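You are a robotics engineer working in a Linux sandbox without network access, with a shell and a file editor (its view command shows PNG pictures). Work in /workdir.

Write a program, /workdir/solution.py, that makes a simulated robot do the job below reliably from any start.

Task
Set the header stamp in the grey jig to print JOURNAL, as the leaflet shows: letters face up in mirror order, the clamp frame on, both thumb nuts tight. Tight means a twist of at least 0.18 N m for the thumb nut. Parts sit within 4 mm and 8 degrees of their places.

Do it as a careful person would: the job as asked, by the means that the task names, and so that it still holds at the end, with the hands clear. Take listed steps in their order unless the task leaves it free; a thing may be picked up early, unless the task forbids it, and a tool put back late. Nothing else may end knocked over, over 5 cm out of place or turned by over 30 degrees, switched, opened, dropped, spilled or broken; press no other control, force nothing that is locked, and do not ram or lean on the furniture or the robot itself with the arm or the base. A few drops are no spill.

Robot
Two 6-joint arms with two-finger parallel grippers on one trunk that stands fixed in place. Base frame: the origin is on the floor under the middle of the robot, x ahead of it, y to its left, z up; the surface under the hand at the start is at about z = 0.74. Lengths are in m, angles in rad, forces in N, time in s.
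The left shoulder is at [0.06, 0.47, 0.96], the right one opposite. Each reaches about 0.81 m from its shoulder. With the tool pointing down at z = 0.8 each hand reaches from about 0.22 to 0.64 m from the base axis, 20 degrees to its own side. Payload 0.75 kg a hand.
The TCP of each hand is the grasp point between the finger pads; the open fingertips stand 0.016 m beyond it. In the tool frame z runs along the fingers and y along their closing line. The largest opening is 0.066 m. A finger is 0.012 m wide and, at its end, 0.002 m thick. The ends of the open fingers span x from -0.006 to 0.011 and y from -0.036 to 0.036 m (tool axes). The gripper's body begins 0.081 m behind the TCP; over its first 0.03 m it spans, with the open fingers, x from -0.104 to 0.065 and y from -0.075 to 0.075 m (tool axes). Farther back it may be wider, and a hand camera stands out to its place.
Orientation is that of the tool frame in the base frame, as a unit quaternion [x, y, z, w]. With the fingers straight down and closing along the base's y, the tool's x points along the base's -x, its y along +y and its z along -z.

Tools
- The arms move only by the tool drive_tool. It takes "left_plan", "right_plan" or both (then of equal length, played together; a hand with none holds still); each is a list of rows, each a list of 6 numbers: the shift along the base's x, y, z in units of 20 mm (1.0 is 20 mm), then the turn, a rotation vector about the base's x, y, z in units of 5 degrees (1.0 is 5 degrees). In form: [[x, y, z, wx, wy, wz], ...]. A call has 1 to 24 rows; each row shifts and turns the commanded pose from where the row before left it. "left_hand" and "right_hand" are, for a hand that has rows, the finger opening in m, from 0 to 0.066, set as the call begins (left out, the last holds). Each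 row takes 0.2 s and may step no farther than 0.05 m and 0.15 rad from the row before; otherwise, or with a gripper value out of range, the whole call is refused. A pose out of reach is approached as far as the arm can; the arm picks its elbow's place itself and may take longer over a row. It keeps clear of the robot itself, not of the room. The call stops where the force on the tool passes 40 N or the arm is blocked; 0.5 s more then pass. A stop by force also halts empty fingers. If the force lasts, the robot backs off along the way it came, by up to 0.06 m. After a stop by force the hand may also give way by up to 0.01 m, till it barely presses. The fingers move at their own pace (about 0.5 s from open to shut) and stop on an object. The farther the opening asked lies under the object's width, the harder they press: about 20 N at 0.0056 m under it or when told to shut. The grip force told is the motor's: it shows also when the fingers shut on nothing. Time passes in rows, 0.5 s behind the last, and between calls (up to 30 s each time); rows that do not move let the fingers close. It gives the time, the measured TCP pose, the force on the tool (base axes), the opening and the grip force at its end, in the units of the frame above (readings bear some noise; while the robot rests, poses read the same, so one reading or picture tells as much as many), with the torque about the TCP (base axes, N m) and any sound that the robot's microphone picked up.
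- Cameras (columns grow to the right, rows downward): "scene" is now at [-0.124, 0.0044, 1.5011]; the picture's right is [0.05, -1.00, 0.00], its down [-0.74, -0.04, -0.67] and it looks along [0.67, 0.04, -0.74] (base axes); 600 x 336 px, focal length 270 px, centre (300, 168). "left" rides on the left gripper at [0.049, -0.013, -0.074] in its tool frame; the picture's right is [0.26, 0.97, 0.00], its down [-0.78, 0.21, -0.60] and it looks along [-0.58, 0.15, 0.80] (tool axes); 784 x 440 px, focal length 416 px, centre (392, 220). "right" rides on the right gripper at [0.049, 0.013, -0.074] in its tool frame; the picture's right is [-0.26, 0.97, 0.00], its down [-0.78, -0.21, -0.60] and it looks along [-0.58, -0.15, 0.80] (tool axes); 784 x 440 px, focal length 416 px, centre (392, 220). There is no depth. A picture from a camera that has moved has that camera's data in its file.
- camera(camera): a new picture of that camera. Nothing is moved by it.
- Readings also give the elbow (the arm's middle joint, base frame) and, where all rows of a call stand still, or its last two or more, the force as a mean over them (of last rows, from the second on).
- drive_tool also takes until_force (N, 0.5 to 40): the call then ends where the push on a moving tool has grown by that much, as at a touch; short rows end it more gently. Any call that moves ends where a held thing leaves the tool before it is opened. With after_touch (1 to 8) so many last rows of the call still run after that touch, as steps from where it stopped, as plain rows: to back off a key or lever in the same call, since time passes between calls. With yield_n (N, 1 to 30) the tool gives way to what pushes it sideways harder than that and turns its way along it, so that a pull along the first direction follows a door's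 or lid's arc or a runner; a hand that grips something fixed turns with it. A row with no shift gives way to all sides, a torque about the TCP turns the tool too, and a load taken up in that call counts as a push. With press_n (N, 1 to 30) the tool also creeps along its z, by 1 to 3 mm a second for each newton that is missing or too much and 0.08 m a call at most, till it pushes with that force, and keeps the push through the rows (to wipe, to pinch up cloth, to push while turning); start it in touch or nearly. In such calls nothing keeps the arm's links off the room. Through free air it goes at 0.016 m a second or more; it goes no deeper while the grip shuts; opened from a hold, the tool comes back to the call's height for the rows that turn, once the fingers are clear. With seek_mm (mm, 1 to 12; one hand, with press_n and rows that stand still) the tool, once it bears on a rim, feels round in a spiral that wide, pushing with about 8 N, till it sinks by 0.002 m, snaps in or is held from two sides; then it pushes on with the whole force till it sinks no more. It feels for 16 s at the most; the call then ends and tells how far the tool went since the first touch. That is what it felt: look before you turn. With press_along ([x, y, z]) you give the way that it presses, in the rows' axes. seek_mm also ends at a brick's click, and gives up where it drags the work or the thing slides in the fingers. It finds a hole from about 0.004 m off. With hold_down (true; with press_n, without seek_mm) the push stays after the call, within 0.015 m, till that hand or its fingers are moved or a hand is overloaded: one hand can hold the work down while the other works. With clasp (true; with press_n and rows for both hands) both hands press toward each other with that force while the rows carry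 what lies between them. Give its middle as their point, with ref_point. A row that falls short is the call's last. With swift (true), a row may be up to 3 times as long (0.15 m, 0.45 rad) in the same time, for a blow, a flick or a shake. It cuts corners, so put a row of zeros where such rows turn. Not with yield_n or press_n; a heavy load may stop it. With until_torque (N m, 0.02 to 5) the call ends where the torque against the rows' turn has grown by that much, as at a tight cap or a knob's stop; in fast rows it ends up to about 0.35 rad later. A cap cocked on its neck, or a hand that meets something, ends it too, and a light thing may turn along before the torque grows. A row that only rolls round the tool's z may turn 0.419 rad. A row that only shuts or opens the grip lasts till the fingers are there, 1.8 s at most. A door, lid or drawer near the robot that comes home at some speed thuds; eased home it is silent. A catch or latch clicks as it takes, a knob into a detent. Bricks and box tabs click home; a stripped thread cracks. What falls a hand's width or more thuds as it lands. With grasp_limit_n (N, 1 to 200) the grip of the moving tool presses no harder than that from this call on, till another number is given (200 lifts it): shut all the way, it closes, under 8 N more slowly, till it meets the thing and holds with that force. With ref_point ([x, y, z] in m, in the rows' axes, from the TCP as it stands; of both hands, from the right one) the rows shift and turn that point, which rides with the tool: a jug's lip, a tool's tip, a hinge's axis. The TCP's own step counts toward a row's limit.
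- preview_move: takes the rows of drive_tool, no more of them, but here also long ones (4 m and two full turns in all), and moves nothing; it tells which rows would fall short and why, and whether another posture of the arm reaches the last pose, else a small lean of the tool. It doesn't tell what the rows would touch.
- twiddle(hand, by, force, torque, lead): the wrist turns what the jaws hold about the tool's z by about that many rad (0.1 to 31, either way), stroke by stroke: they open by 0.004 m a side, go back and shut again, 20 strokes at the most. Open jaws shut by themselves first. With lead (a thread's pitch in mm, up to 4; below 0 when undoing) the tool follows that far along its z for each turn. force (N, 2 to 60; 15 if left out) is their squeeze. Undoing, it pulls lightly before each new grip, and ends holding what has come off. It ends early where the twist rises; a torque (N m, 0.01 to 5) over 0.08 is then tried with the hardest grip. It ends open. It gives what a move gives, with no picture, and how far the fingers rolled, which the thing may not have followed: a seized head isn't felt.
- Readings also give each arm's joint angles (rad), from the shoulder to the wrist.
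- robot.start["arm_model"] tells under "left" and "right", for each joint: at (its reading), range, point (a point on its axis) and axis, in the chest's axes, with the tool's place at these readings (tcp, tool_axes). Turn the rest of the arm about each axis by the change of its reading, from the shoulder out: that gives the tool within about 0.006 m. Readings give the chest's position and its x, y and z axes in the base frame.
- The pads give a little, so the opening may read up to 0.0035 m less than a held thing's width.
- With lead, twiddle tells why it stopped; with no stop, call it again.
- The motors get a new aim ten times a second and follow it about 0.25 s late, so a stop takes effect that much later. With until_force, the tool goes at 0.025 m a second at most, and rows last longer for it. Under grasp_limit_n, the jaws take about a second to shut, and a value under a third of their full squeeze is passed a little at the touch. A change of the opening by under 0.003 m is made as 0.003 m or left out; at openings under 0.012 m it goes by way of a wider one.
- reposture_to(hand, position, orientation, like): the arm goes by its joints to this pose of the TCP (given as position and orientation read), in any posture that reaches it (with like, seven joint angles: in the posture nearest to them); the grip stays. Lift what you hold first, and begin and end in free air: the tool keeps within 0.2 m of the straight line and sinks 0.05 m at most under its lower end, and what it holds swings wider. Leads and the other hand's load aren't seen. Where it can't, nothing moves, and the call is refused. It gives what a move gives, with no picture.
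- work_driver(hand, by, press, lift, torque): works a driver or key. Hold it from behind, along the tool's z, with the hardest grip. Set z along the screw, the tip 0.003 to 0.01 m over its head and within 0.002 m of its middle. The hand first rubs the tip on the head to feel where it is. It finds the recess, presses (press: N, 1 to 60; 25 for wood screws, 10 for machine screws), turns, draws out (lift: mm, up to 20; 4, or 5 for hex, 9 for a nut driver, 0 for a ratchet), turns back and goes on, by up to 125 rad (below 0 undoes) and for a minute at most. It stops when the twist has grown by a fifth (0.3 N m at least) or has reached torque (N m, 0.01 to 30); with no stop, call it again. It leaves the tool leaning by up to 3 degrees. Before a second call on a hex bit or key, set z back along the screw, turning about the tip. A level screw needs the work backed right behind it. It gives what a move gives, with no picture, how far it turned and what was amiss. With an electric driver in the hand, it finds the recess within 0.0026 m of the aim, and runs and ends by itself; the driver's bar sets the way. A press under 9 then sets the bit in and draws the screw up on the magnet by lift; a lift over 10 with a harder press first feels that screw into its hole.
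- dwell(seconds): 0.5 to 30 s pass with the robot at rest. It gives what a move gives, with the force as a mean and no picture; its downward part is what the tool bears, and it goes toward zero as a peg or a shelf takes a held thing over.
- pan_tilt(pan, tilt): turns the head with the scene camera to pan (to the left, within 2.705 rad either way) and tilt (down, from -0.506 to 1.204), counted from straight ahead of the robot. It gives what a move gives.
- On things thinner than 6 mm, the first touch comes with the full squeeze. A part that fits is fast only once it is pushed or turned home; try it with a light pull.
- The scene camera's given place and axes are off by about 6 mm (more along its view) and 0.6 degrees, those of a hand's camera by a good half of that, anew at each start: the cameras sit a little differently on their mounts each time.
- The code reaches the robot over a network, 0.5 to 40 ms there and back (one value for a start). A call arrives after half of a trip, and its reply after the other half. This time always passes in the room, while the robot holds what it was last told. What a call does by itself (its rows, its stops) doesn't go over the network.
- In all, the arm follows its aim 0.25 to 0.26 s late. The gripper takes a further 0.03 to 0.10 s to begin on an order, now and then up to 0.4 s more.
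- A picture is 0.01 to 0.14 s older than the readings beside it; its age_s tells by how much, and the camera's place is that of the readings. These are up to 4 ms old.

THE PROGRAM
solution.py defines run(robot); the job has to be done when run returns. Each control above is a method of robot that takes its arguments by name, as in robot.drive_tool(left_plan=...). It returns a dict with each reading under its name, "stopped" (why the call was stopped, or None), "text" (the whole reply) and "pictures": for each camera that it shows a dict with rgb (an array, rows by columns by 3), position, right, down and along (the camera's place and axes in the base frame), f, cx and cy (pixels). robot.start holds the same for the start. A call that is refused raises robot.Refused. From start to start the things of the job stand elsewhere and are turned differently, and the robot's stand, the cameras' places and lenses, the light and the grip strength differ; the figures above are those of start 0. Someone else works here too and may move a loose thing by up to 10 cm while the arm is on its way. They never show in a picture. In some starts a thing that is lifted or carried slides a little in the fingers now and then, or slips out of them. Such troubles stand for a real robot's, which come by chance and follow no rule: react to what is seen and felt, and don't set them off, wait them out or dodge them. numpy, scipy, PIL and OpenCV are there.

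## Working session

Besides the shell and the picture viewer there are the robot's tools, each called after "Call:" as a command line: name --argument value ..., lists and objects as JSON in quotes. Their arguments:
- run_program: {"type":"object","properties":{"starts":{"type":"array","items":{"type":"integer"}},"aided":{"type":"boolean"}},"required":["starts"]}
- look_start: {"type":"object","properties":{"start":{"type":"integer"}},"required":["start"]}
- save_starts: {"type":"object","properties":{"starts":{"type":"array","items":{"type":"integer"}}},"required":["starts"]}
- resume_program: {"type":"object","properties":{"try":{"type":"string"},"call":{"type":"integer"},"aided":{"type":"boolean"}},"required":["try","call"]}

Start 0 reads:
t: 0.0
left_position: [0.3349, 0.2496, 1.0582]
left_orientation: [0.001, 1.0, 0.005, -0.006]
left_ft_force: [0.0, 0.1, -1.6]
left_wrist_torque: [0.0, 0.0, -0.01]
left_finger_gap: 0.066
left_grasp_force: 0.1
left_joint angles: [0.675, -0.014, 0.0, 1.595, 0.0, 1.576, 0.672]
left_elbow: [0.1031, 0.4351, 1.2609]
right_position: [0.2764, -0.0823, 1.0595]
right_orientation: [-0.003, 1.0, -0.007, -0.005]
right_ft_force: [0.1, 0.3, -0.5]
right_wrist_torque: [0.0, -0.05, 0.0]
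right_finger_gap: 0.066
right_grasp_force: 0.0
right_joint angles: [1.061, 0.312, 0.0, 1.152, 0.0, 1.695, 1.056]
right_elbow: [0.133, -0.3399, 1.227]
chest position: [-0.0, 0.0001, 0.96]
chest axes: [[1.0, 0.0, 0.0], [0.0, 1.0, 0.0], [0.0, 0.0, 1.0]]
head pan, tilt: [0.054, 0.831]
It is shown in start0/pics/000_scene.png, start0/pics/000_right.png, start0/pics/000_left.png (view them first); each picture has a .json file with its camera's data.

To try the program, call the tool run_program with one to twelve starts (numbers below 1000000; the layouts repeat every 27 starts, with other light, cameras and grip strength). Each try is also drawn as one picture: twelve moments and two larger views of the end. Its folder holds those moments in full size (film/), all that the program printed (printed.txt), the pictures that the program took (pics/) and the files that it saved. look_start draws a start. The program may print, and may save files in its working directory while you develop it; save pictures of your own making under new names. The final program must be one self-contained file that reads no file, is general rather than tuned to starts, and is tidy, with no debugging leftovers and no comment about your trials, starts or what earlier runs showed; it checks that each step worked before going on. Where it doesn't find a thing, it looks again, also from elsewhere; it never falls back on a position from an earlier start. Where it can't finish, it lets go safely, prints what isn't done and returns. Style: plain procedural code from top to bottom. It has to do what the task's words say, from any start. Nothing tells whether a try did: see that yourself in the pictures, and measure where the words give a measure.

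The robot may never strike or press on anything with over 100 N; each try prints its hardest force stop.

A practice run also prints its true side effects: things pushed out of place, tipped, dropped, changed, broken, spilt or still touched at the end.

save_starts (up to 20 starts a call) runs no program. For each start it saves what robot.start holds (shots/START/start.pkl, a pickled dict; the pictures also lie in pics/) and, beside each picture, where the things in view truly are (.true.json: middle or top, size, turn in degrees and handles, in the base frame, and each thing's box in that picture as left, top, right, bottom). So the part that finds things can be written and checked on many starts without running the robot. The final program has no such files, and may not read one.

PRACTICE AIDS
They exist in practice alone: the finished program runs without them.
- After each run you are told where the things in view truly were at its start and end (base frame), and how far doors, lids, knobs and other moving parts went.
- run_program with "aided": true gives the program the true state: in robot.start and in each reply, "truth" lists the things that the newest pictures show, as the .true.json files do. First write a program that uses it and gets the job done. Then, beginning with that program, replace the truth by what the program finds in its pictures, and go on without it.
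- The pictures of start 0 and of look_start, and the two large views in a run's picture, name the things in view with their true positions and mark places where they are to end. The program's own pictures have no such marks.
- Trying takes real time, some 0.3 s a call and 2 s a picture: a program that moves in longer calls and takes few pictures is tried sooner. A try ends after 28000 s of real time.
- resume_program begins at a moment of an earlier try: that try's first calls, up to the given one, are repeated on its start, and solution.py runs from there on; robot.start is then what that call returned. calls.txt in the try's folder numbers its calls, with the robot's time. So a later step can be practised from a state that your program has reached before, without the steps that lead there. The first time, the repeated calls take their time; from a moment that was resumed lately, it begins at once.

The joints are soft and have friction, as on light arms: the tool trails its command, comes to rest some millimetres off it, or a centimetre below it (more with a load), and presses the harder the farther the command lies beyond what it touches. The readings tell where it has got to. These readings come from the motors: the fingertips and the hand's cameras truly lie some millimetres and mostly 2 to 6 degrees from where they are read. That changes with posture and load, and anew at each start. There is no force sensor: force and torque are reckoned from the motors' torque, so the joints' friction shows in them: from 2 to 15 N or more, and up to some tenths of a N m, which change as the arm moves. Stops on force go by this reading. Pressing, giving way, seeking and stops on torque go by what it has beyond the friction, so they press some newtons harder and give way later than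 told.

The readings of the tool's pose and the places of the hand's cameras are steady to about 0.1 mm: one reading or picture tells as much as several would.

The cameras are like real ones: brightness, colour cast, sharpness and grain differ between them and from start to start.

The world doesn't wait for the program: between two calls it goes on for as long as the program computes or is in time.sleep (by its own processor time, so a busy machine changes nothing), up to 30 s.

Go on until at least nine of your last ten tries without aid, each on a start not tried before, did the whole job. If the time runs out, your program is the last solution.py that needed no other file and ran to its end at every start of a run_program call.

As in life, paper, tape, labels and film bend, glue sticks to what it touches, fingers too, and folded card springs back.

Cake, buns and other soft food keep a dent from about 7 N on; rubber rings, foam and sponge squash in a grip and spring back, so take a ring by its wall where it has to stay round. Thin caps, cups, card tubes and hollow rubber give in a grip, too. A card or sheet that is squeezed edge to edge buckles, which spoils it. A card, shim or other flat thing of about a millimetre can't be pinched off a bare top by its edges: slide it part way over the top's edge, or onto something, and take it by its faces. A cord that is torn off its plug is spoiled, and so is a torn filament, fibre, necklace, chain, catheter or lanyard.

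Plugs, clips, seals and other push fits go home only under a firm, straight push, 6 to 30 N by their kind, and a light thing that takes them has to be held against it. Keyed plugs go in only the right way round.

```bash
cd /workdir; ls -laR . | head -50; cat start0/pics/*.json; nproc; free -g; python3 -c "import cv2, scipy, numpy; print(cv2.__version__, scipy.__version__, numpy.__version__)"
```

```text
.:
total 16
drwxr-xr-x  4 agent agent 4096 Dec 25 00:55 .
drwxr-xr-x 22 root  root  4096 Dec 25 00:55 ..
drwxr-xr-x  2 agent agent 4096 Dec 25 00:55 pics
drwxr-xr-x  3 agent agent 4096 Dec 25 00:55 start0

./pics:
total 8
drwxr-xr-x 2 agent agent 4096 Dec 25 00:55 .
drwxr-xr-x 4 agent agent 4096 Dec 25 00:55 ..

./start0:
total 12
drwxr-xr-x 3 agent agent 4096 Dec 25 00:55 .
drwxr-xr-x 4 agent agent 4096 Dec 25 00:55 ..
drwxr-xr-x 2 agent agent 4096 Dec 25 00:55 pics

./start0/pics:
total 1188
drwxr-xr-x 2 agent agent   4096 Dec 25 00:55 .
drwxr-xr-x 3 agent agent   4096 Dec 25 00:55 ..
-rw-r--r-- 1 agent agent    198 Jan  1  1970 000_left.json
-rw-r--r-- 1 agent agent 452676 Jan  1  1970 000_left.png
-rw-r--r-- 1 agent agent    201 Jan  1  1970 000_right.json
-rw-r--r-- 1 agent agent 415208 Jan  1  1970 000_right.png
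-rw-r--r-- 1 agent agent    197 Jan  1  1970 000_scene.json
-rw-r--r-- 1 agent agent 320740 Jan  1  1970 000_scene.png
{"position": [0.2875, 0.2365, 1.1326], "right": [-0.2533, 0.9673, 0.0134], "down": [0.7833, 0.1971, 0.5896], "along": [0.5677, 0.1598, -0.8076], "f": 415.6, "cx": 392.0, "cy": 220.0, "age_s": 0.041}{"position": [0.2285, -0.0687, 1.1346], "right": [0.2524, 0.9675, -0.0146], "down": [0.7814, -0.1949, 0.5927], "along": [0.5707, -0.1611, -0.8053], "f": 415.6, "cx": 392.0, "cy": 220.0, "age_s": 0.029}{"position": [-0.124, 0.0044, 1.5011], "right": [0.0533, -0.9986, 0.0], "down": [-0.7371, -0.0394, -0.6746], "along": [0.6736, 0.036, -0.7382], "f": 269.5, "cx": 300.0, "cy": 168.0, "age_s": 0.048}2
               total        used        free      shared  buff/cache   available
Mem:               3           0           3           0           0           3
Swap:              0           0           0
4.12.0 1.16.1 2.3.5
```

View /workdir/start0/pics/000_scene.png

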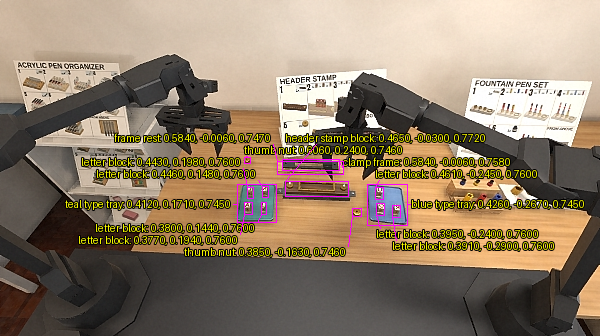

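View /workdir/start0/pics/000_right.png

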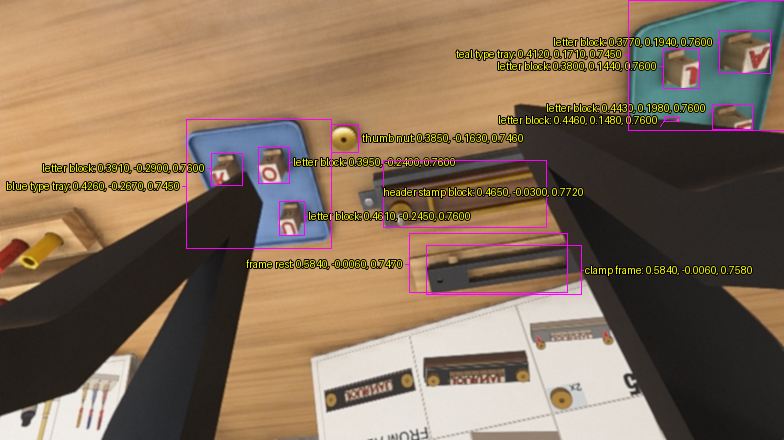

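View /workdir/start0/pics/000_left.png

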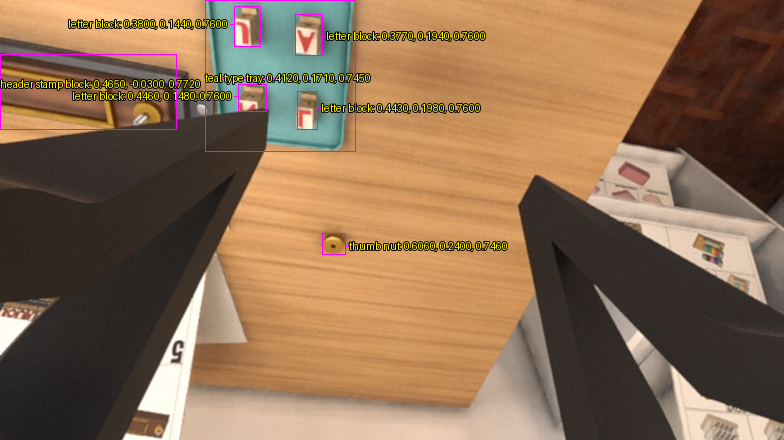

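Call:
save_starts --starts '[0,1,2,3,4,5,6,7,8,9,10,11,12,13,14,15,16,17,18,19]'

```text
shots/0: start.pkl, pics/000_scene.true.json, pics/000_right.true.json, pics/000_left.true.json
shots/1: start.pkl, pics/000_scene.true.json, pics/000_right.true.json, pics/000_left.true.json
shots/2: start.pkl, pics/000_scene.true.json, pics/000_right.true.json, pics/000_left.true.json
shots/3: start.pkl, pics/000_scene.true.json, pics/000_right.true.json, pics/000_left.true.json
shots/4: start.pkl, pics/000_scene.true.json, pics/000_right.true.json, pics/000_left.true.json
shots/5: start.pkl, pics/000_scene.true.json, pics/000_right.true.json, pics/000_left.true.json
shots/6: start.pkl, pics/000_scene.true.json, pics/000_right.true.json, pics/000_left.true.json
shots/7: start.pkl, pics/000_scene.true.json, pics/000_right.true.json, pics/000_left.true.json
shots/8: start.pkl, pics/000_scene.true.json, pics/000_right.true.json, pics/000_left.true.json
shots/9: start.pkl, pics/000_scene.true.json, pics/000_right.true.json, pics/000_left.true.json
shots/10: start.pkl, pics/000_scene.true.json, pics/000_right.true.json, pics/000_left.true.json
shots/11: start.pkl, pics/000_scene.true.json, pics/000_right.true.json, pics/000_left.true.json
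shots/12: start.pkl, pics/000_scene.true.json, pics/000_right.true.json, pics/000_left.true.json
shots/13: start.pkl, pics/000_scene.true.json, pics/000_right.true.json, pics/000_left.true.json
shots/14: start.pkl, pics/000_scene.true.json, pics/000_right.true.json, pics/000_left.true.json
shots/15: start.pkl, pics/000_scene.true.json, pics/000_right.true.json, pics/000_left.true.json
shots/16: start.pkl, pics/000_scene.true.json, pics/000_right.true.json, pics/000_left.true.json
shots/17: start.pkl, pics/000_scene.true.json, pics/000_right.true.json, pics/000_left.true.json
shots/18: start.pkl, pics/000_scene.true.json, pics/000_right.true.json, pics/000_left.true.json
shots/19: start.pkl, pics/000_scene.true.json, pics/000_right.true.json, pics/000_left.true.json
```

Call:
look_start --start 1

```text
t: 0.0
left_position: [0.3915, 0.3498, 1.0224]
left_orientation: [0.0, 1.0, 0.002, -0.007]
left_ft_force: [-0.9, 0.6, -0.5]
left_wrist_torque: [-0.02, -0.02, 0.02]
left_finger_gap: 0.0659
left_grasp_force: 0.0
left_joint angles: [0.347, -0.005, 0.0, 1.703, 0.002, 1.457, 0.346]
left_elbow: [0.1152, 0.45, 1.2601]
right_position: [0.2819, -0.0631, 1.0601]
right_orientation: [-0.003, 1.0, -0.007, -0.004]
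right_ft_force: [-0.1, 0.3, -0.3]
right_wrist_torque: [0.06, -0.03, 0.0]
right_finger_gap: 0.0659
right_grasp_force: 0.1
right_joint angles: [1.072, 0.396, 0.0, 1.021, 0.0, 1.742, 1.066]
right_elbow: [0.1419, -0.32, 1.214]
chest position: [-0.0001, 0.0002, 0.9601]
chest axes: [[1.0, 0.0, 0.0], [0.0, 1.0, 0.0], [0.0, 0.0, 1.0]]
head pan, tilt: [0.066, 0.712]
pictures: runs/002_start1/pics/000_scene.png, runs/002_start1/pics/000_right.png, runs/002_start1/pics/000_left.png
```

```bash
cd /workdir; ls -R shots/0 runs; cat shots/0/pics/000_scene.true.json; echo; cat shots/0/pics/000_right.true.json; python3 -c "
import pickle
d=pickle.load(open('shots/0/start.pkl','rb'))
for k,v in d.items():
    if k=='pictures':
        for c,p in v.items(): print(c,{a:(b if a!='rgb' else b.shape) for a,b in p.items()})
    else: print(k,repr(v))
"
```

```text
runs:
002_start1

runs/002_start1:
pics

runs/002_start1/pics:
000_left.json
000_left.png
000_right.json
000_right.png
000_scene.json
000_scene.png

shots/0:
pics
start.pkl

shots/0/pics:
000_left.json
000_left.png
000_left.true.json
000_right.json
000_right.png
000_right.true.json
000_scene.json
000_scene.png
000_scene.true.json
{"time_s": 0.0, "things": [{"name": "letter block", "centre": [0.38, 0.144, 0.76], "size": [0.012, 0.028, 0.033], "yaw": -86.0, "tilt": 0, "foot_top_z": [0.744, 0.777], "box": [261, 202, 266, 214]}, {"name": "letter block", "centre": [0.395, -0.24, 0.76], "size": [0.018, 0.028, 0.033], "yaw": -95.0, "tilt": 0, "foot_top_z": [0.744, 0.777], "box": [376, 203, 384, 215]}, {"name": "letter block", "centre": [0.461, -0.245, 0.76], "size": [0.016, 0.028, 0.033], "yaw": -95.0, "tilt": 0, "foot_top_z": [0.744, 0.777], "box": [375, 187, 383, 199]}, {"name": "letter block", "centre": [0.391, -0.29, 0.76], "size": [0.016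, 0.028, 0.033], "yaw": -95.0, "tilt": 0, "foot_top_z": [0.744, 0.777], "box": [392, 205, 400, 217]}, {"name": "letter block", "centre": [0.446, 0.148, 0.76], "size": [0.017, 0.028, 0.033], "yaw": -86.0, "tilt": 0, "foot_top_z": [0.744, 0.777], "box": [262, 186, 268, 197]}, {"name": "letter block", "centre": [0.377, 0.194, 0.76], "size": [0.018, 0.028, 0.033], "yaw": -86.0, "tilt": 0, "foot_top_z": [0.744, 0.777], "box": [244, 202, 252, 214]}, {"name": "letter block", "centre": [0.443, 0.198, 0.76], "size": [0.014, 0.028, 0.033], "yaw": -86.0, "tilt": 0, "foot_top_z": [0.744, 0.777], "box": [247, 187, 253, 198]}, {"name": "clamp frame", "centre": [0.584, -0.006, 0.758], "size": [0.212, 0.04, 0.008], "yaw": -90.0, "tilt": 0, "foot_top_z": [0.754, 0.762], "box": [282, 159, 339, 170]}, {"name": "thumb nut", "centre": [0.606, 0.24, 0.746], "size": [0.026, 0.026, 0.013], "yaw": 144.0, "tilt": 0, "foot_top_z": [0.74, 0.753], "box": [244, 157, 250, 163]}, {"name": "thumb nut", "centre": [0.385, -0.163, 0.746], "size": [0.026, 0.026, 0.013], "yaw": -84.0, "tilt": 0, "foot_top_z": [0.74, 0.753], "box": [352, 208, 361, 216]}, {"name": "teal type tray", "centre": [0.412, 0.171, 0.745], "size": [0.12, 0.15, 0.011], "yaw": -86.0, "tilt": 0, "foot_top_z": [0.74, 0.751], "box": [237, 184, 276, 222]}, {"name": "header stamp block", "centre": [0.465, -0.03, 0.772], "size": [0.214, 0.046, 0.052], "yaw": -90.0, "tilt": 0, "foot_top_z": [0.746, 0.798], "box": [285, 181, 348, 196]}, {"name": "blue type tray", "centre": [0.426, -0.267, 0.745], "size": [0.12, 0.15, 0.011], "yaw": -95.0, "tilt": 0, "foot_top_z": [0.74, 0.751], "box": [367, 184, 407, 225]}, {"name": "frame rest", "centre": [0.584, -0.006, 0.747], "size": [0.25, 0.056, 0.014], "yaw": -90.0, "tilt": 0, "foot_top_z": [0.74, 0.754],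 "box": [277, 161, 343, 174]}]}
{"time_s": 0.0, "things": [{"name": "letter block", "centre": [0.38, 0.144, 0.76], "size": [0.012, 0.028, 0.033], "yaw": -86.0, "tilt": 0, "foot_top_z": [0.744, 0.777], "box": [663, 48, 699, 88]}, {"name": "letter block", "centre": [0.395, -0.24, 0.76], "size": [0.018, 0.028, 0.033], "yaw": -95.0, "tilt": 0, "foot_top_z": [0.744, 0.777], "box": [258, 147, 289, 183]}, {"name": "letter block", "centre": [0.461, -0.245, 0.76], "size": [0.016, 0.028, 0.033], "yaw": -95.0, "tilt": 0, "foot_top_z": [0.744, 0.777], "box": [279, 201, 304, 235]}, {"name": "letter block", "centre": [0.391, -0.29, 0.76], "size": [0.016, 0.028, 0.033], "yaw": -95.0, "tilt": 0, "foot_top_z": [0.744, 0.777], "box": [211, 153, 242, 185]}, {"name": "letter block", "centre": [0.446, 0.148, 0.76], "size": [0.017, 0.028, 0.033], "yaw": -86.0, "tilt": 0, "foot_top_z": [0.744, 0.777], "box": [664, 117, 679, 121]}, {"name": "letter block", "centre": [0.377, 0.194, 0.76], "size": [0.018, 0.028, 0.033], "yaw": -86.0, "tilt": 0, "foot_top_z": [0.744, 0.777], "box": [719, 30, 770, 73]}, {"name": "letter block", "centre": [0.443, 0.198, 0.76], "size": [0.014, 0.028, 0.033], "yaw": -86.0, "tilt": 0, "foot_top_z": [0.744, 0.777], "box": [712, 104, 752, 129]}, {"name": "clamp frame", "centre": [0.584, -0.006, 0.758], "size": [0.212, 0.04, 0.008], "yaw": -90.0, "tilt": 0, "foot_top_z": [0.754, 0.762], "box": [426, 245, 581, 294]}, {"name": "thumb nut", "centre": [0.606, 0.24, 0.746], "size": [0.026, 0.026, 0.013], "yaw": 144.0, "tilt": 0, "foot_top_z": [0.74, 0.753]}, {"name": "thumb nut", "centre": [0.385, -0.163, 0.746], "size": [0.026, 0.026, 0.013], "yaw": -84.0, "tilt": 0, "foot_top_z": [0.74, 0.753], "box": [331, 124, 358, 152]}, {"name": "teal type tray", "centre": [0.412, 0.171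, 0.745], "size": [0.12, 0.15, 0.011], "yaw": -86.0, "tilt": 0, "foot_top_z": [0.74, 0.751], "box": [628, 0, 784, 130]}, {"name": "header stamp block", "centre": [0.465, -0.03, 0.772], "size": [0.214, 0.046, 0.052], "yaw": -90.0, "tilt": 0, "foot_top_z": [0.746, 0.798], "box": [383, 160, 546, 227]}, {"name": "blue type tray", "centre": [0.426, -0.267, 0.745], "size": [0.12, 0.15, 0.011], "yaw": -95.0, "tilt": 0, "foot_top_z": [0.74, 0.751], "box": [186, 119, 331, 248]}, {"name": "frame rest", "centre": [0.584, -0.006, 0.747], "size": [0.25, 0.056, 0.014], "yaw": -90.0, "tilt": 0, "foot_top_z": [0.74, 0.754], "box": [409, 233, 567, 292]}]}stopped None
text 't: 0.0\nleft_position: [0.3349, 0.2496, 1.0582]\nleft_orientation: [0.001, 1.0, 0.005, -0.006]\nleft_ft_force: [0.0, 0.1, -1.6]\nleft_wrist_torque: [0.0, 0.0, -0.01]\nleft_finger_gap: 0.066\nleft_grasp_force: 0.1\nleft_joint angles: [0.675, -0.014, 0.0, 1.595, 0.0, 1.576, 0.672]\nleft_elbow: [0.1031, 0.4351, 1.2609]\nright_position: [0.2764, -0.0823, 1.0595]\nright_orientation: [-0.003, 1.0, -0.007, -0.005]\nright_ft_force: [0.1, 0.3, -0.5]\nright_wrist_torque: [0.0, -0.05, 0.0]\nright_finger_gap: 0.066\nright_grasp_force: 0.0\nright_joint angles: [1.061, 0.312, 0.0, 1.152, 0.0, 1.695, 1.056]\nright_elbow: [0.133, -0.3399, 1.227]\nchest position: [-0.0, 0.0001, 0.96]\nchest axes: [[1.0, 0.0, 0.0], [0.0, 1.0, 0.0], [0.0, 0.0, 1.0]]\nhead pan, tilt: [0.054, 0.831]'
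t 0.0
left_position [0.3349, 0.2496, 1.0582]
left_orientation [0.001, 1.0, 0.005, -0.006]
left_ft_force [0.0, 0.1, -1.6]
left_wrist_torque [0.0, 0.0, -0.01]
left_finger_gap 0.066
left_grasp_force 0.1
left_joint angles [0.675, -0.014, 0.0, 1.595, 0.0, 1.576, 0.672]
left_elbow [0.1031, 0.4351, 1.2609]
right_position [0.2764, -0.0823, 1.0595]
right_orientation [-0.003, 1.0, -0.007, -0.005]
right_ft_force [0.1, 0.3, -0.5]
right_wrist_torque [0.0, -0.05, 0.0]
right_finger_gap 0.066
right_grasp_force 0.0
right_joint angles [1.061, 0.312, 0.0, 1.152, 0.0, 1.695, 1.056]
right_elbow [0.133, -0.3399, 1.227]
chest position [-0.0, 0.0001, 0.96]
chest axes [[1.0, 0.0, 0.0], [0.0, 1.0, 0.0], [0.0, 0.0, 1.0]]
head pan, tilt [0.054, 0.831]
scene {'position': array([-0.124 ,  0.0044,  1.5011]), 'right': array([ 0.0533, -0.9986,  0.    ]), 'down': array([-0.7371, -0.0394, -0.6746]), 'along': array([ 0.6736,  0.036 , -0.7382]), 'f': 269.5, 'cx': 300.0, 'cy': 168.0, 'age_s': 0.048, 'rgb': (336, 600, 3)}
right {'position': array([ 0.2285, -0.0687,  1.1346]), 'right': array([ 0.2524,  0.9675, -0.0146]), 'down': array([ 0.7814, -0.1949,  0.5927]), 'along': array([ 0.5707, -0.1611, -0.8053]), 'f': 415.6, 'cx': 392.0, 'cy': 220.0, 'age_s': 0.029, 'rgb': (440, 784, 3)}
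left {'position': array([0.2875, 0.2365, 1.1326]), 'right': array([-0.2533,  0.9673,  0.0134]), 'down': array([0.7833, 0.1971, 0.5896]), 'along': array([ 0.5677,  0.1598, -0.8076]), 'f': 415.6, 'cx': 392.0, 'cy': 220.0, 'age_s': 0.041, 'rgb': (440, 784, 3)}
arm_model {'left': {'at': [0.67562, -0.01361, 0.0, 1.59436, 0.00035, 1.5769, 0.67265], 'range': [[-3.05433, 3.05433], [-1.81514, 1.22173], [0.0, 0.0], [0.03491, 3.10669], [-3.05433, 3.05433], [-1.8326, 2.19911], [-3.05433, 3.05433]], 'point': [[0.06, 0.47, -0.048], [0.06, 0.47, 0.0], [0.06, 0.47, 0.0], [0.1033, 0.4353, 0.3008], [0.2593, 0.3102, 0.2988], [0.3374, 0.2477, 0.2978], [0.336, 0.2487, 0.193]], 'axis': [[0.0, 0.0, -1.0], [0.6254, 0.7803, 0.0], [0.0, 0.0, 0.0], [0.6254, 0.7803, 0.0], [-0.7802, 0.6254, 0.01], [0.6254, 0.7803, -0.0004], [0.0128, -0.0097, 0.9999]], 'slides': [False, False, False, False, False, False, False], 'tcp': [0.3349, 0.2496, 0.0981], 'tool_axes': [[-0.9999, 0.0021, 0.012], [0.0022, 1.0, 0.0097], [-0.012, 0.0097, -0.9999]]}, 'right': {'at': [1.06133, 0.31241, 0.0, 1.15122, 0.00087, 1.69454, 1.05627], 'range': [[-3.05433, 3.05433], [-1.81514, 1.22173], [0.0, 0.0], [0.03491, 3.10669], [-3.05433, 3.05433], [-1.8326, 2.19911], [-3.05433, 3.05433]], 'point': [[0.06, -0.47, -0.0481], [0.06, -0.47, 0.0], [0.06, -0.47, 0.0], [0.1326, -0.34, 0.2672], [0.2296, -0.1664, 0.2885], [0.2781, -0.0796, 0.2992], [0.2771, -0.0811, 0.1945]], 'axis': [[0.0, 0.0, 1.0], [-0.873, 0.4877, 0.0], [0.0, 0.0, 0.0], [-0.873, 0.4877, 0.0], [0.4849, 0.868, 0.1069], [-0.8731, 0.4876, 0.0008], [-0.0088, -0.0141, -0.9999]], 'slides': [False, False, False, False, False, False, False], 'tcp': [0.2764, -0.0824, 0.0995], 'tool_axes': [[-1.0, -0.0044, 0.0081], [-0.0045, 0.9999, -0.014], [-0.008, -0.0141, -0.9999]]}}
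```

View /workdir/runs/002_start1/pics/000_scene.png

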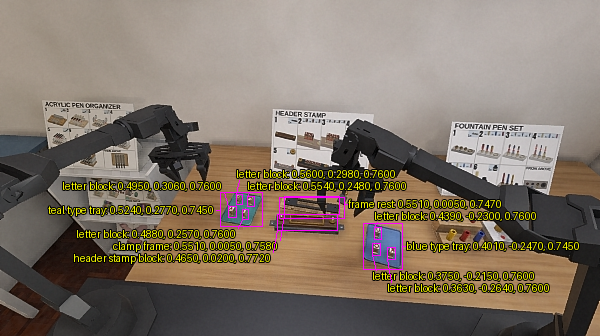

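View /workdir/runs/002_start1/pics/000_right.png

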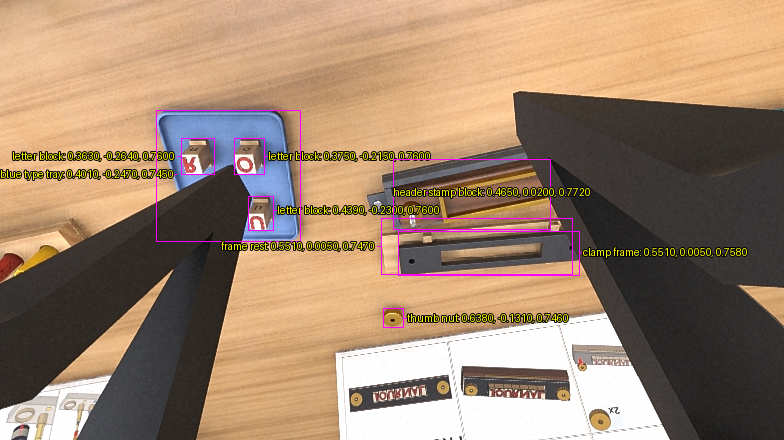

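Call:
save_starts --starts '[20,21,22,23,24,25,26]'

```text
shots/20: start.pkl, pics/000_scene.true.json, pics/000_right.true.json, pics/000_left.true.json
shots/21: start.pkl, pics/000_scene.true.json, pics/000_right.true.json, pics/000_left.true.json
shots/22: start.pkl, pics/000_scene.true.json, pics/000_right.true.json, pics/000_left.true.json
shots/23: start.pkl, pics/000_scene.true.json, pics/000_right.true.json, pics/000_left.true.json
shots/24: start.pkl, pics/000_scene.true.json, pics/000_right.true.json, pics/000_left.true.json
shots/25: start.pkl, pics/000_scene.true.json, pics/000_right.true.json, pics/000_left.true.json
shots/26: start.pkl, pics/000_scene.true.json, pics/000_right.true.json, pics/000_left.true.json
```

```bash
cd /workdir; cat > /tmp/tab.py <<'E'
import json,pickle,glob
for s in range(27):
    th={}
    for c in ['scene','left','right']:
        try: d=json.load(open(f'shots/{s}/pics/000_{c}.true.json'))
        except Exception as e: continue
        for t in d['things']:
            th[(t['name'],tuple(t['centre']))]=t
    st=pickle.load(open(f'shots/{s}/start.pkl','rb'))
    print('==',s,st['left_position'],st['right_position'],st['head pan, tilt'],st['pictures']['scene']['position'],st['pictures']['scene']['f'],st['pictures']['left']['f'],st['pictures']['right']['f'])
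    print('  L:',' '.join(f"({t['centre'][0]:.3f},{t['centre'][1]:.3f},w{t['size'][0]*1000:.0f},{t['yaw']:.0f})" for k,t in sorted(th.items(),key=lambda k:k[1]['centre'][1]) if k[0]=='letter block'))
    print('  ',' '.join(f"{k[0]}({t['centre'][0]:.3f},{t['centre'][1]:.3f},{t['centre'][2]:.3f},{t['yaw']:.0f})" for k,t in sorted(th.items()) if k[0]!='letter block'))
E
python3 /tmp/tab.py
```

```text
== 0 [0.3349, 0.2496, 1.0582] [0.2764, -0.0823, 1.0595] [0.054, 0.831] [-0.124   0.0044  1.5011] 269.5 415.6 415.6
  L: (0.391,-0.290,w16,-95) (0.461,-0.245,w16,-95) (0.395,-0.240,w18,-95) (0.380,0.144,w12,-86) (0.446,0.148,w17,-86) (0.377,0.194,w18,-86) (0.443,0.198,w14,-86)
   blue type tray(0.426,-0.267,0.745,-95) clamp frame(0.584,-0.006,0.758,-90) frame rest(0.584,-0.006,0.747,-90) header stamp block(0.465,-0.030,0.772,-90) teal type tray(0.412,0.171,0.745,-86) thumb nut(0.385,-0.163,0.746,-84) thumb nut(0.606,0.240,0.746,144)
== 1 [0.3915, 0.3498, 1.0224] [0.2819, -0.0631, 1.0601] [0.066, 0.712] [-0.1183  0.0059  1.5113] 253.4 415.6 415.6
  L: (0.363,-0.264,w16,-103) (0.439,-0.230,w16,-103) (0.375,-0.215,w18,-103) (0.554,0.248,w17,-97) (0.488,0.257,w12,-97) (0.560,0.298,w14,-97) (0.495,0.306,w18,-97)
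   blue type tray(0.401,-0.247,0.745,-103) clamp frame(0.551,0.005,0.758,-98) frame rest(0.551,0.005,0.747,-98) header stamp block(0.465,0.020,0.772,-90) teal type tray(0.524,0.277,0.745,-97) thumb nut(0.638,-0.131,0.746,76)
== 2 [0.3377, 0.2459, 1.0096] [0.3447, -0.072, 1.0098] [0.23, 0.677] [-0.119   0.0206  1.5143] 271.9 415.6 415.6
  L: (0.504,-0.320,w16,-105) (0.580,-0.288,w16,-105) (0.516,-0.272,w18,-105) (0.516,0.210,w12,-71) (0.578,0.232,w17,-71) (0.499,0.257,w18,-71) (0.562,0.279,w14,-71)
   blue type tray(0.542,-0.304,0.745,-105) clamp frame(0.615,-0.020,0.758,-79) frame rest(0.615,-0.020,0.747,-79) header stamp block(0.515,-0.030,0.772,-90) teal type tray(0.539,0.244,0.745,-71) thumb nut(0.435,-0.070,0.746,-176) thumb nut(0.662,0.248,0.746,-87)
== 3 [0.3286, 0.2588, 1.0917] [0.3501, -0.0356, 0.9614] [0.099, 0.988] [-0.1337  0.0073  1.4887] 250.1 415.6 415.6
  L: (0.492,-0.174,w16,-85) (0.488,-0.124,w18,-85) (0.554,-0.118,w16,-85) (0.378,0.285,w17,-105) (0.314,0.302,w12,-105) (0.390,0.334,w14,-105) (0.326,0.350,w18,-105)
   blue type tray(0.523,-0.146,0.745,-85) clamp frame(0.555,0.076,0.758,-94) fountain pen cap(0.428,-0.420,0.777,-90) frame rest(0.555,0.076,0.747,-94) header stamp block(0.465,0.070,0.772,-90) header stamp leaflet(0.773,-0.025,0.873,-91) teal type tray(0.352,0.318,0.745,-105) thumb nut(0.366,0.013,0.746,40) thumb nut(0.629,0.072,0.746,-112)
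== 4 [0.3386, 0.2444, 1.0561] [0.3444, -0.0735, 0.9619] [-0.047, 0.845] [-0.1247 -0.0039  1.4999] 212.8 415.6 415.6
  L: (0.414,-0.253,w16,-75) (0.401,-0.205,w18,-75) (0.464,-0.187,w16,-75) (0.439,0.221,w17,-104) (0.375,0.237,w12,-104) (0.451,0.270,w14,-104) (0.387,0.285,w18,-104)
   blue type tray(0.439,-0.220,0.745,-75) clamp frame(0.570,0.020,0.758,-90) fountain pen cap(0.428,-0.470,0.777,-90) frame rest(0.570,0.020,0.747,-90) header stamp block(0.465,0.020,0.772,-90) teal type tray(0.413,0.253,0.745,-104) thumb nut(0.386,0.069,0.746,-141) thumb nut(0.670,-0.172,0.746,131)
== 5 [0.3087, 0.3541, 1.0555] [0.3524, 0.0163, 0.961] [0.459, 1.121] [-0.1494  0.0285  1.4796] 219.7 415.6 415.6
  L: (0.454,-0.180,w16,-94) (0.524,-0.136,w16,-94) (0.458,-0.130,w18,-94) (0.349,0.314,w12,-70) (0.411,0.337,w17,-70) (0.332,0.361,w18,-70) (0.394,0.384,w14,-70)
   blue type tray(0.489,-0.158,0.745,-94) clamp frame(0.555,0.113,0.758,-91) frame rest(0.555,0.113,0.747,-91) header stamp block(0.465,0.120,0.772,-90) teal type tray(0.372,0.349,0.745,-70) thumb nut(0.374,0.092,0.746,177) thumb nut(0.618,-0.062,0.746,-117)
== 6 [0.4337, 0.3669, 1.0107] [0.3506, -0.037, 0.9616] [0.379, 0.827] [-0.1296  0.0308  1.5015] 254.0 415.6 415.6
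  L: (0.472,-0.231,w16,-83) (0.466,-0.181,w18,-83) (0.532,-0.173,w16,-83) (0.513,0.270,w17,-94) (0.447,0.274,w12,-94) (0.516,0.320,w14,-94) (0.450,0.324,w18,-94)
   blue type tray(0.502,-0.202,0.745,-83) clamp frame(0.544,0.040,0.758,-89) frame rest(0.544,0.040,0.747,-89) header stamp block(0.465,0.020,0.772,-90) teal type tray(0.481,0.297,0.745,-94) thumb nut(0.650,0.261,0.746,170)
== 7 [0.3383, 0.2461, 1.0826] [0.3487, -0.0462, 1.0006] [-0.192, 0.824] [-0.1251 -0.0159  1.5016] 249.2 415.6 415.6
  L: (0.368,-0.233,w16,-91) (0.435,-0.184,w16,-91) (0.369,-0.183,w18,-91) (0.402,0.240,w17,-104) (0.338,0.256,w12,-104) (0.415,0.288,w14,-104) (0.351,0.305,w18,-104)
   blue type tray(0.402,-0.208,0.745,-91) clamp frame(0.565,-0.005,0.758,-90) frame rest(0.565,-0.005,0.747,-90) header stamp block(0.465,0.020,0.772,-90) teal type tray(0.376,0.272,0.745,-104) thumb nut(0.549,-0.287,0.746,-35) thumb nut(0.610,0.214,0.746,-172)
== 8 [0.455, 0.3783, 1.0126] [0.3483, -0.0514, 0.9613] [0.098, 0.782] [-0.1218  0.0083  1.5053] 240.1 415.6 415.6
  L: (0.383,-0.249,w16,-82) (0.376,-0.200,w18,-82) (0.441,-0.191,w16,-82) (0.409,0.244,w17,-112) (0.348,0.269,w12,-112) (0.428,0.290,w14,-112) (0.367,0.315,w18,-112)
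   blue type tray(0.412,-0.220,0.745,-82) clamp frame(0.554,0.011,0.758,-88) frame rest(0.554,0.011,0.747,-88) header stamp block(0.465,0.020,0.772,-90) header stamp leaflet(0.751,0.012,0.873,-101) teal type tray(0.388,0.279,0.745,-112) thumb nut(0.346,0.071,0.746,-61) thumb nut(0.390,-0.020,0.746,24)
== 9 [0.3554, 0.2184, 1.0389] [0.2811, -0.0618, 1.0558] [-0.223, 0.923] [-0.1311 -0.0173  1.4937] 220.6 415.6 415.6
  L: (0.469,-0.298,w16,-87) (0.466,-0.248,w18,-87) (0.532,-0.244,w16,-87) (0.493,0.182,w12,-80) (0.558,0.194,w17,-80) (0.484,0.231,w18,-80) (0.549,0.243,w14,-80)
   blue type tray(0.501,-0.271,0.745,-87) clamp frame(0.610,-0.023,0.758,-83) header stamp block(0.515,-0.030,0.772,-90) teal type tray(0.521,0.212,0.745,-80) thumb nut(0.647,0.208,0.746,-46) thumb nut(0.697,-0.153,0.746,-58)
== 10 [0.4435, 0.3519, 1.0029] [0.3438, -0.0723, 0.962] [-0.042, 0.963] [-0.1318 -0.0031  1.4905] 249.4 415.6 415.6
  L: (0.541,-0.235,w16,-88) (0.539,-0.186,w18,-88) (0.605,-0.183,w16,-88) (0.419,0.194,w12,-91) (0.485,0.194,w17,-91) (0.419,0.244,w18,-91) (0.485,0.244,w14,-91)
   blue type tray(0.573,-0.209,0.745,-88) clamp frame(0.596,0.009,0.758,-101) frame rest(0.596,0.009,0.747,-101) header stamp block(0.465,0.020,0.772,-90) teal type tray(0.452,0.219,0.745,-91) thumb nut(0.259,-0.090,0.746,-151) thumb nut(0.597,0.194,0.746,107)
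== 11 [0.3158, 0.3262, 1.0705] [0.284, 0.0447, 0.9604] [-0.024, 0.942] [-0.1304 -0.0019  1.4922] 240.7 415.6 415.6
  L: (0.398,-0.184,w16,-76) (0.385,-0.136,w18,-76) (0.450,-0.120,w16,-76) (0.404,0.311,w17,-116) (0.345,0.340,w12,-116) (0.426,0.356,w14,-116) (0.367,0.385,w18,-116)
   blue type tray(0.424,-0.152,0.745,-76) clamp frame(0.556,0.113,0.758,-101) frame rest(0.556,0.113,0.747,-101) header stamp block(0.465,0.120,0.772,-90) teal type tray(0.386,0.348,0.745,-116) thumb nut(0.552,0.395,0.746,89) thumb nut(0.616,-0.050,0.746,-77)
== 12 [0.4529, 0.3501, 0.998] [0.2803, -0.0694, 1.0672] [-0.017, 1.009] [-1.3480e-01 -1.3000e-03  1.4872e+00] 272.7 415.6 415.6
  L: (0.451,-0.262,w16,-119) (0.533,-0.250,w16,-119) (0.475,-0.219,w18,-119) (0.437,0.195,w12,-74) (0.501,0.213,w17,-74) (0.423,0.243,w18,-74) (0.487,0.261,w14,-74)
   blue type tray(0.492,-0.256,0.745,-119) clamp frame(0.591,-0.002,0.758,-106) header stamp block(0.465,0.020,0.772,-90) teal type tray(0.462,0.228,0.745,-74) thumb nut(0.246,-0.146,0.746,-17) thumb nut(0.687,0.184,0.746,-10)
== 13 [0.3843, 0.2981, 1.0333] [0.3367, -0.1042, 1.0093] [-0.14, 0.904] [-0.1289 -0.0111  1.4951] 206.5 415.6 415.6
  L: (0.379,-0.200,w16,-105) (0.456,-0.168,w16,-105) (0.392,-0.152,w18,-105) (0.461,0.252,w17,-95) (0.395,0.258,w12,-95) (0.465,0.302,w14,-95) (0.399,0.308,w18,-95)
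   blue type tray(0.417,-0.184,0.745,-105) clamp frame(0.595,0.035,0.758,-88) fountain pen cap(0.428,-0.470,0.777,-90) frame rest(0.595,0.035,0.747,-88) header stamp block(0.465,0.020,0.772,-90) teal type tray(0.430,0.280,0.745,-95) thumb nut(0.613,-0.268,0.746,47) thumb nut(0.617,-0.168,0.746,98)
== 14 [0.4114, 0.3086, 1.0186] [0.352, -0.0166, 0.961] [-0.185, 0.846] [-0.1261 -0.0151  1.4998] 278.4 415.6 415.6
  L: (0.425,-0.251,w16,-59) (0.399,-0.208,w18,-59) (0.456,-0.174,w16,-59) (0.425,0.204,w12,-62) (0.484,0.234,w17,-62) (0.402,0.248,w18,-62) (0.460,0.279,w14,-62)
   blue type tray(0.440,-0.213,0.745,-59) clamp frame(0.613,-0.006,0.758,-88) frame rest(0.613,-0.006,0.747,-88) header stamp block(0.515,0.020,0.772,-90) teal type tray(0.443,0.241,0.745,-62) thumb nut(0.588,0.264,0.746,-25) thumb nut(0.680,0.147,0.746,-122)
== 15 [0.4437, 0.3487, 1.002] [0.3448, -0.0706, 0.9822] [0.119, 0.764] [-0.1212  0.0103  1.5067] 206.4 415.6 415.6
  L: (0.425,-0.214,w16,-102) (0.500,-0.178,w16,-102) (0.435,-0.165,w18,-102) (0.485,0.241,w17,-90) (0.419,0.291,w18,-90) (0.485,0.291,w14,-90)
   blue type tray(0.463,-0.196,0.745,-102) clamp frame(0.612,0.027,0.758,-105) frame rest(0.612,0.027,0.747,-105) header stamp block(0.465,0.020,0.772,-90) teal type tray(0.452,0.266,0.745,-90) thumb nut(0.572,0.247,0.746,-120)
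== 16 [0.3255, 0.137, 1.0423] [0.3347, -0.1096, 0.9889] [0.19, 0.752] [-0.1216  0.0165  1.5077] 259.7 415.6 415.6
  L: (0.409,-0.351,w16,-113) (0.489,-0.331,w16,-113) (0.428,-0.305,w18,-113) (0.352,0.121,w12,-61) (0.409,0.153,w17,-61) (0.327,0.165,w18,-61) (0.385,0.197,w14,-61)
   blue type tray(0.449,-0.341,0.745,-113) clamp frame(0.543,-0.061,0.758,-91) frame rest(0.543,-0.061,0.747,-91) header stamp block(0.465,-0.080,0.772,-90) teal type tray(0.368,0.159,0.745,-61) thumb nut(0.559,0.115,0.746,-129) thumb nut(0.609,-0.140,0.746,-110)
== 17 [0.4299, 0.3157, 1.0] [0.344, -0.0787, 1.0235] [-0.3, 0.871] [-0.1298 -0.024   1.4977] 220.6 415.6 415.6
  L: (0.411,-0.280,w16,-84) (0.405,-0.230,w18,-84) (0.471,-0.223,w16,-84) (0.504,0.186,w12,-59) (0.561,0.220,w17,-59) (0.478,0.229,w18,-59) (0.535,0.263,w14,-59)
   blue type tray(0.441,-0.251,0.745,-84) clamp frame(0.570,-0.031,0.758,-103) frame rest(0.570,-0.031,0.747,-103) header stamp block(0.465,-0.030,0.772,-90) teal type tray(0.520,0.225,0.745,-59) thumb nut(0.295,-0.307,0.746,54)
== 18 [0.3504, 0.2273, 1.0842] [0.2794, -0.0711, 1.0635] [0.187, 0.977] [-0.134   0.0138  1.4895] 270.6 415.6 415.6
  L: (0.475,-0.316,w16,-100) (0.548,-0.278,w16,-100) (0.483,-0.267,w18,-100) (0.529,0.203,w17,-127) (0.476,0.243,w12,-127) (0.559,0.243,w14,-127) (0.507,0.283,w18,-127)
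   blue type tray(0.511,-0.297,0.745,-100) clamp frame(0.575,-0.008,0.758,-88) frame rest(0.575,-0.008,0.747,-88) header stamp block(0.465,-0.030,0.772,-90) teal type tray(0.518,0.243,0.745,-127) thumb nut(0.300,-0.065,0.746,-86) thumb nut(0.344,0.093,0.746,105)
== 19 [0.3563, 0.282, 1.0675] [0.3511, -0.0163, 0.9607] [0.264, 0.775] [-0.124   0.0223  1.5058] 270.0 415.6 415.6
  L: (0.321,-0.228,w16,-95) (0.391,-0.183,w16,-95) (0.325,-0.178,w18,-95) (0.462,0.264,w12,-73) (0.526,0.283,w17,-73) (0.448,0.311,w18,-73) (0.511,0.331,w14,-73)
   blue type tray(0.356,-0.205,0.745,-95) clamp frame(0.563,0.035,0.758,-85) frame rest(0.563,0.035,0.747,-85) header stamp block(0.465,0.020,0.772,-90) teal type tray(0.487,0.297,0.745,-73) thumb nut(0.641,0.054,0.746,-146) thumb nut(0.672,0.271,0.746,-56)
== 20 [0.3665, 0.3129, 1.0549] [0.3786, -0.6396, 0.9533] [-0.185, 0.796] [-0.1236 -0.0156  1.5039] 245.5 415.6 415.6
  L: (0.500,-0.222,w16,-90) (0.500,-0.172,w18,-90) (0.566,-0.172,w16,-90) (0.576,0.261,w17,-95) (0.510,0.267,w12,-95) (0.580,0.311,w14,-95) (0.514,0.317,w18,-95)
   clamp frame(0.593,0.027,0.758,-90) fountain pen cap(0.478,-0.560,0.777,-90) fountain pen cap(0.478,-0.515,0.777,-90) fountain pen cap(0.478,-0.470,0.777,-90) marble pen stand(0.525,-0.740,0.764,-90) nib holder(0.505,-0.515,0.767,-90) nib section(0.535,-0.560,0.784,90) teal type tray(0.545,0.289,0.745,-95) thumb nut(0.390,0.149,0.746,34)
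== 21 [0.3493, 0.229, 1.0247] [0.3293, -0.1242, 0.9996] [0.138, 0.929] [-0.1303  0.0107  1.4931] 225.3 415.6 415.6
  L: (0.478,-0.377,w16,-73) (0.464,-0.329,w18,-73) (0.527,-0.310,w16,-73) (0.395,0.112,w17,-86) (0.326,0.158,w18,-86) (0.391,0.162,w14,-86)
   blue type tray(0.502,-0.343,0.745,-73) clamp frame(0.558,-0.064,0.758,-81) frame rest(0.558,-0.064,0.747,-81) header stamp block(0.465,-0.080,0.772,-90) teal type tray(0.360,0.135,0.745,-86) thumb nut(0.555,0.300,0.746,11) thumb nut(0.652,-0.279,0.746,-59)
== 22 [0.3914, 0.2259, 1.0132] [0.3374, -0.1005, 0.9929] [-0.225, 0.78] [-0.1234 -0.0192  1.5054] 254.5 415.6 415.6
  L: (0.511,-0.374,w16,-74) (0.498,-0.325,w18,-74) (0.561,-0.308,w16,-74) (0.368,0.156,w12,-83) (0.433,0.165,w17,-83) (0.361,0.206,w18,-83) (0.427,0.214,w14,-83)
   blue type tray(0.536,-0.341,0.745,-74) clamp frame(0.586,-0.110,0.758,-116) frame rest(0.586,-0.110,0.747,-116) header stamp block(0.465,-0.080,0.772,-90) teal type tray(0.397,0.185,0.745,-83) thumb nut(0.359,-0.227,0.746,-11) thumb nut(0.549,0.125,0.746,10)
== 23 [0.3005, 0.1857, 1.0893] [0.3446, -0.0738, 1.0287] [0.051, 0.977] [-0.1328  0.0037  1.4895] 238.2 415.6 415.6
  L: (0.480,-0.280,w16,-97) (0.552,-0.238,w16,-97) (0.486,-0.230,w18,-97) (0.476,0.175,w12,-71) (0.539,0.197,w17,-71) (0.460,0.222,w18,-71) (0.522,0.244,w14,-71)
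   blue type tray(0.516,-0.259,0.745,-97) clamp frame(0.565,-0.042,0.758,-101) frame rest(0.565,-0.042,0.747,-101) header stamp block(0.465,-0.030,0.772,-90) teal type tray(0.499,0.209,0.745,-71) thumb nut(0.382,-0.273,0.746,88) thumb nut(0.433,0.350,0.746,-101)
== 24 [0.3055, 0.1788, 1.077] [0.3455, -0.0663, 0.9928] [0.042, 0.89] [-0.1273  0.0033  1.4963] 270.0 415.6 415.6
  L: (0.543,-0.240,w16,-93) (0.611,-0.194,w16,-93) (0.545,-0.191,w18,-93) (0.422,0.208,w12,-72) (0.485,0.228,w17,-72) (0.406,0.255,w18,-72) (0.469,0.276,w14,-72)
   blue type tray(0.577,-0.217,0.745,-93) clamp frame(0.570,0.000,0.758,-95) frame rest(0.570,0.000,0.747,-95) header stamp block(0.465,0.020,0.772,-90) teal type tray(0.446,0.242,0.745,-72) thumb nut(0.351,-0.040,0.746,-127) thumb nut(0.464,-0.135,0.746,-106)
== 25 [0.3459, 0.3373, 1.0861] [0.3508, -0.0213, 0.9613] [0.195, 0.813] [-0.1246  0.0163  1.5025] 269.4 415.6 415.6
  L: (0.378,-0.273,w16,-97) (0.449,-0.232,w16,-97) (0.384,-0.224,w18,-97) (0.374,0.238,w12,-52) (0.343,0.277,w18,-52) (0.426,0.278,w17,-52) (0.395,0.318,w14,-52)
   blue type tray(0.414,-0.252,0.745,-97) clamp frame(0.556,0.015,0.758,-89) frame rest(0.556,0.015,0.747,-89) header stamp block(0.465,0.020,0.772,-90) header stamp leaflet(0.731,-0.015,0.873,-93) teal type tray(0.384,0.278,0.745,-52) thumb nut(0.619,-0.267,0.746,136) thumb nut(0.716,0.250,0.746,-24)
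== 26 [0.3471, 0.0601, 1.0006] [0.3524, -0.2237, 0.9913] [-0.309, 0.78] [-0.1253 -0.0261  1.5053] 235.4 415.6 415.6
  L: (0.405,-0.451,w16,-85) (0.401,-0.402,w18,-85) (0.467,-0.396,w16,-85) (0.333,0.047,w12,-86) (0.399,0.052,w17,-86) (0.330,0.097,w18,-86) (0.395,0.102,w14,-86)
   blue type tray(0.436,-0.424,0.745,-85) clamp frame(0.567,-0.193,0.758,-98) frame rest(0.567,-0.193,0.747,-98) header stamp block(0.465,-0.180,0.772,-90) teal type tray(0.364,0.074,0.745,-86) thumb nut(0.579,-0.376,0.746,5) thumb nut(0.655,-0.290,0.746,-133)
```

```bash
cd /workdir; mkdir -p dev v; cat > dev/mont.py <<'E'
import sys,cv2,numpy as np
# usage: mont.py out cols scale files...
out,cols,sc=sys.argv[1],int(sys.argv[2]),float(sys.argv[3])
ims=[]
for f in sys.argv[4:]:
    crop=None
    if '@' in f:
        f,c=f.split('@'); crop=[int(v) for v in c.split(',')]
    im=cv2.imread(f)
    if crop: im=im[crop[1]:crop[3],crop[0]:crop[2]]
    im=cv2.resize(im,None,fx=sc,fy=sc,interpolation=cv2.INTER_CUBIC if sc>1 else cv2.INTER_AREA)
    cv2.putText(im,'/'.join(f.split('/')[-3:]).replace('pics/','').replace('.png',''),(3,12),0,0.4,(0,255,255),1)
    ims.append(im)
h=max(i.shape[0] for i in ims);w=max(i.shape[1] for i in ims)
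rows=(len(ims)+cols-1)//cols
M=np.zeros((rows*h,cols*w,3),np.uint8)
for k,i in enumerate(ims): M[k//cols*h:k//cols*h+i.shape[0],k%cols*w:k%cols*w+i.shape[1]]=i
cv2.imwrite(out,M)
E
python3 dev/mont.py v/a.png 2 1 shots/{3,8,20,25}/pics/000_right.png shots/{3,8}/pics/000_left.png; python3 dev/mont.py v/b.png 3 1 shots/{3,4,5,8,13,20,22,25,26}/pics/000_scene.png
```

```text
(no output)
```

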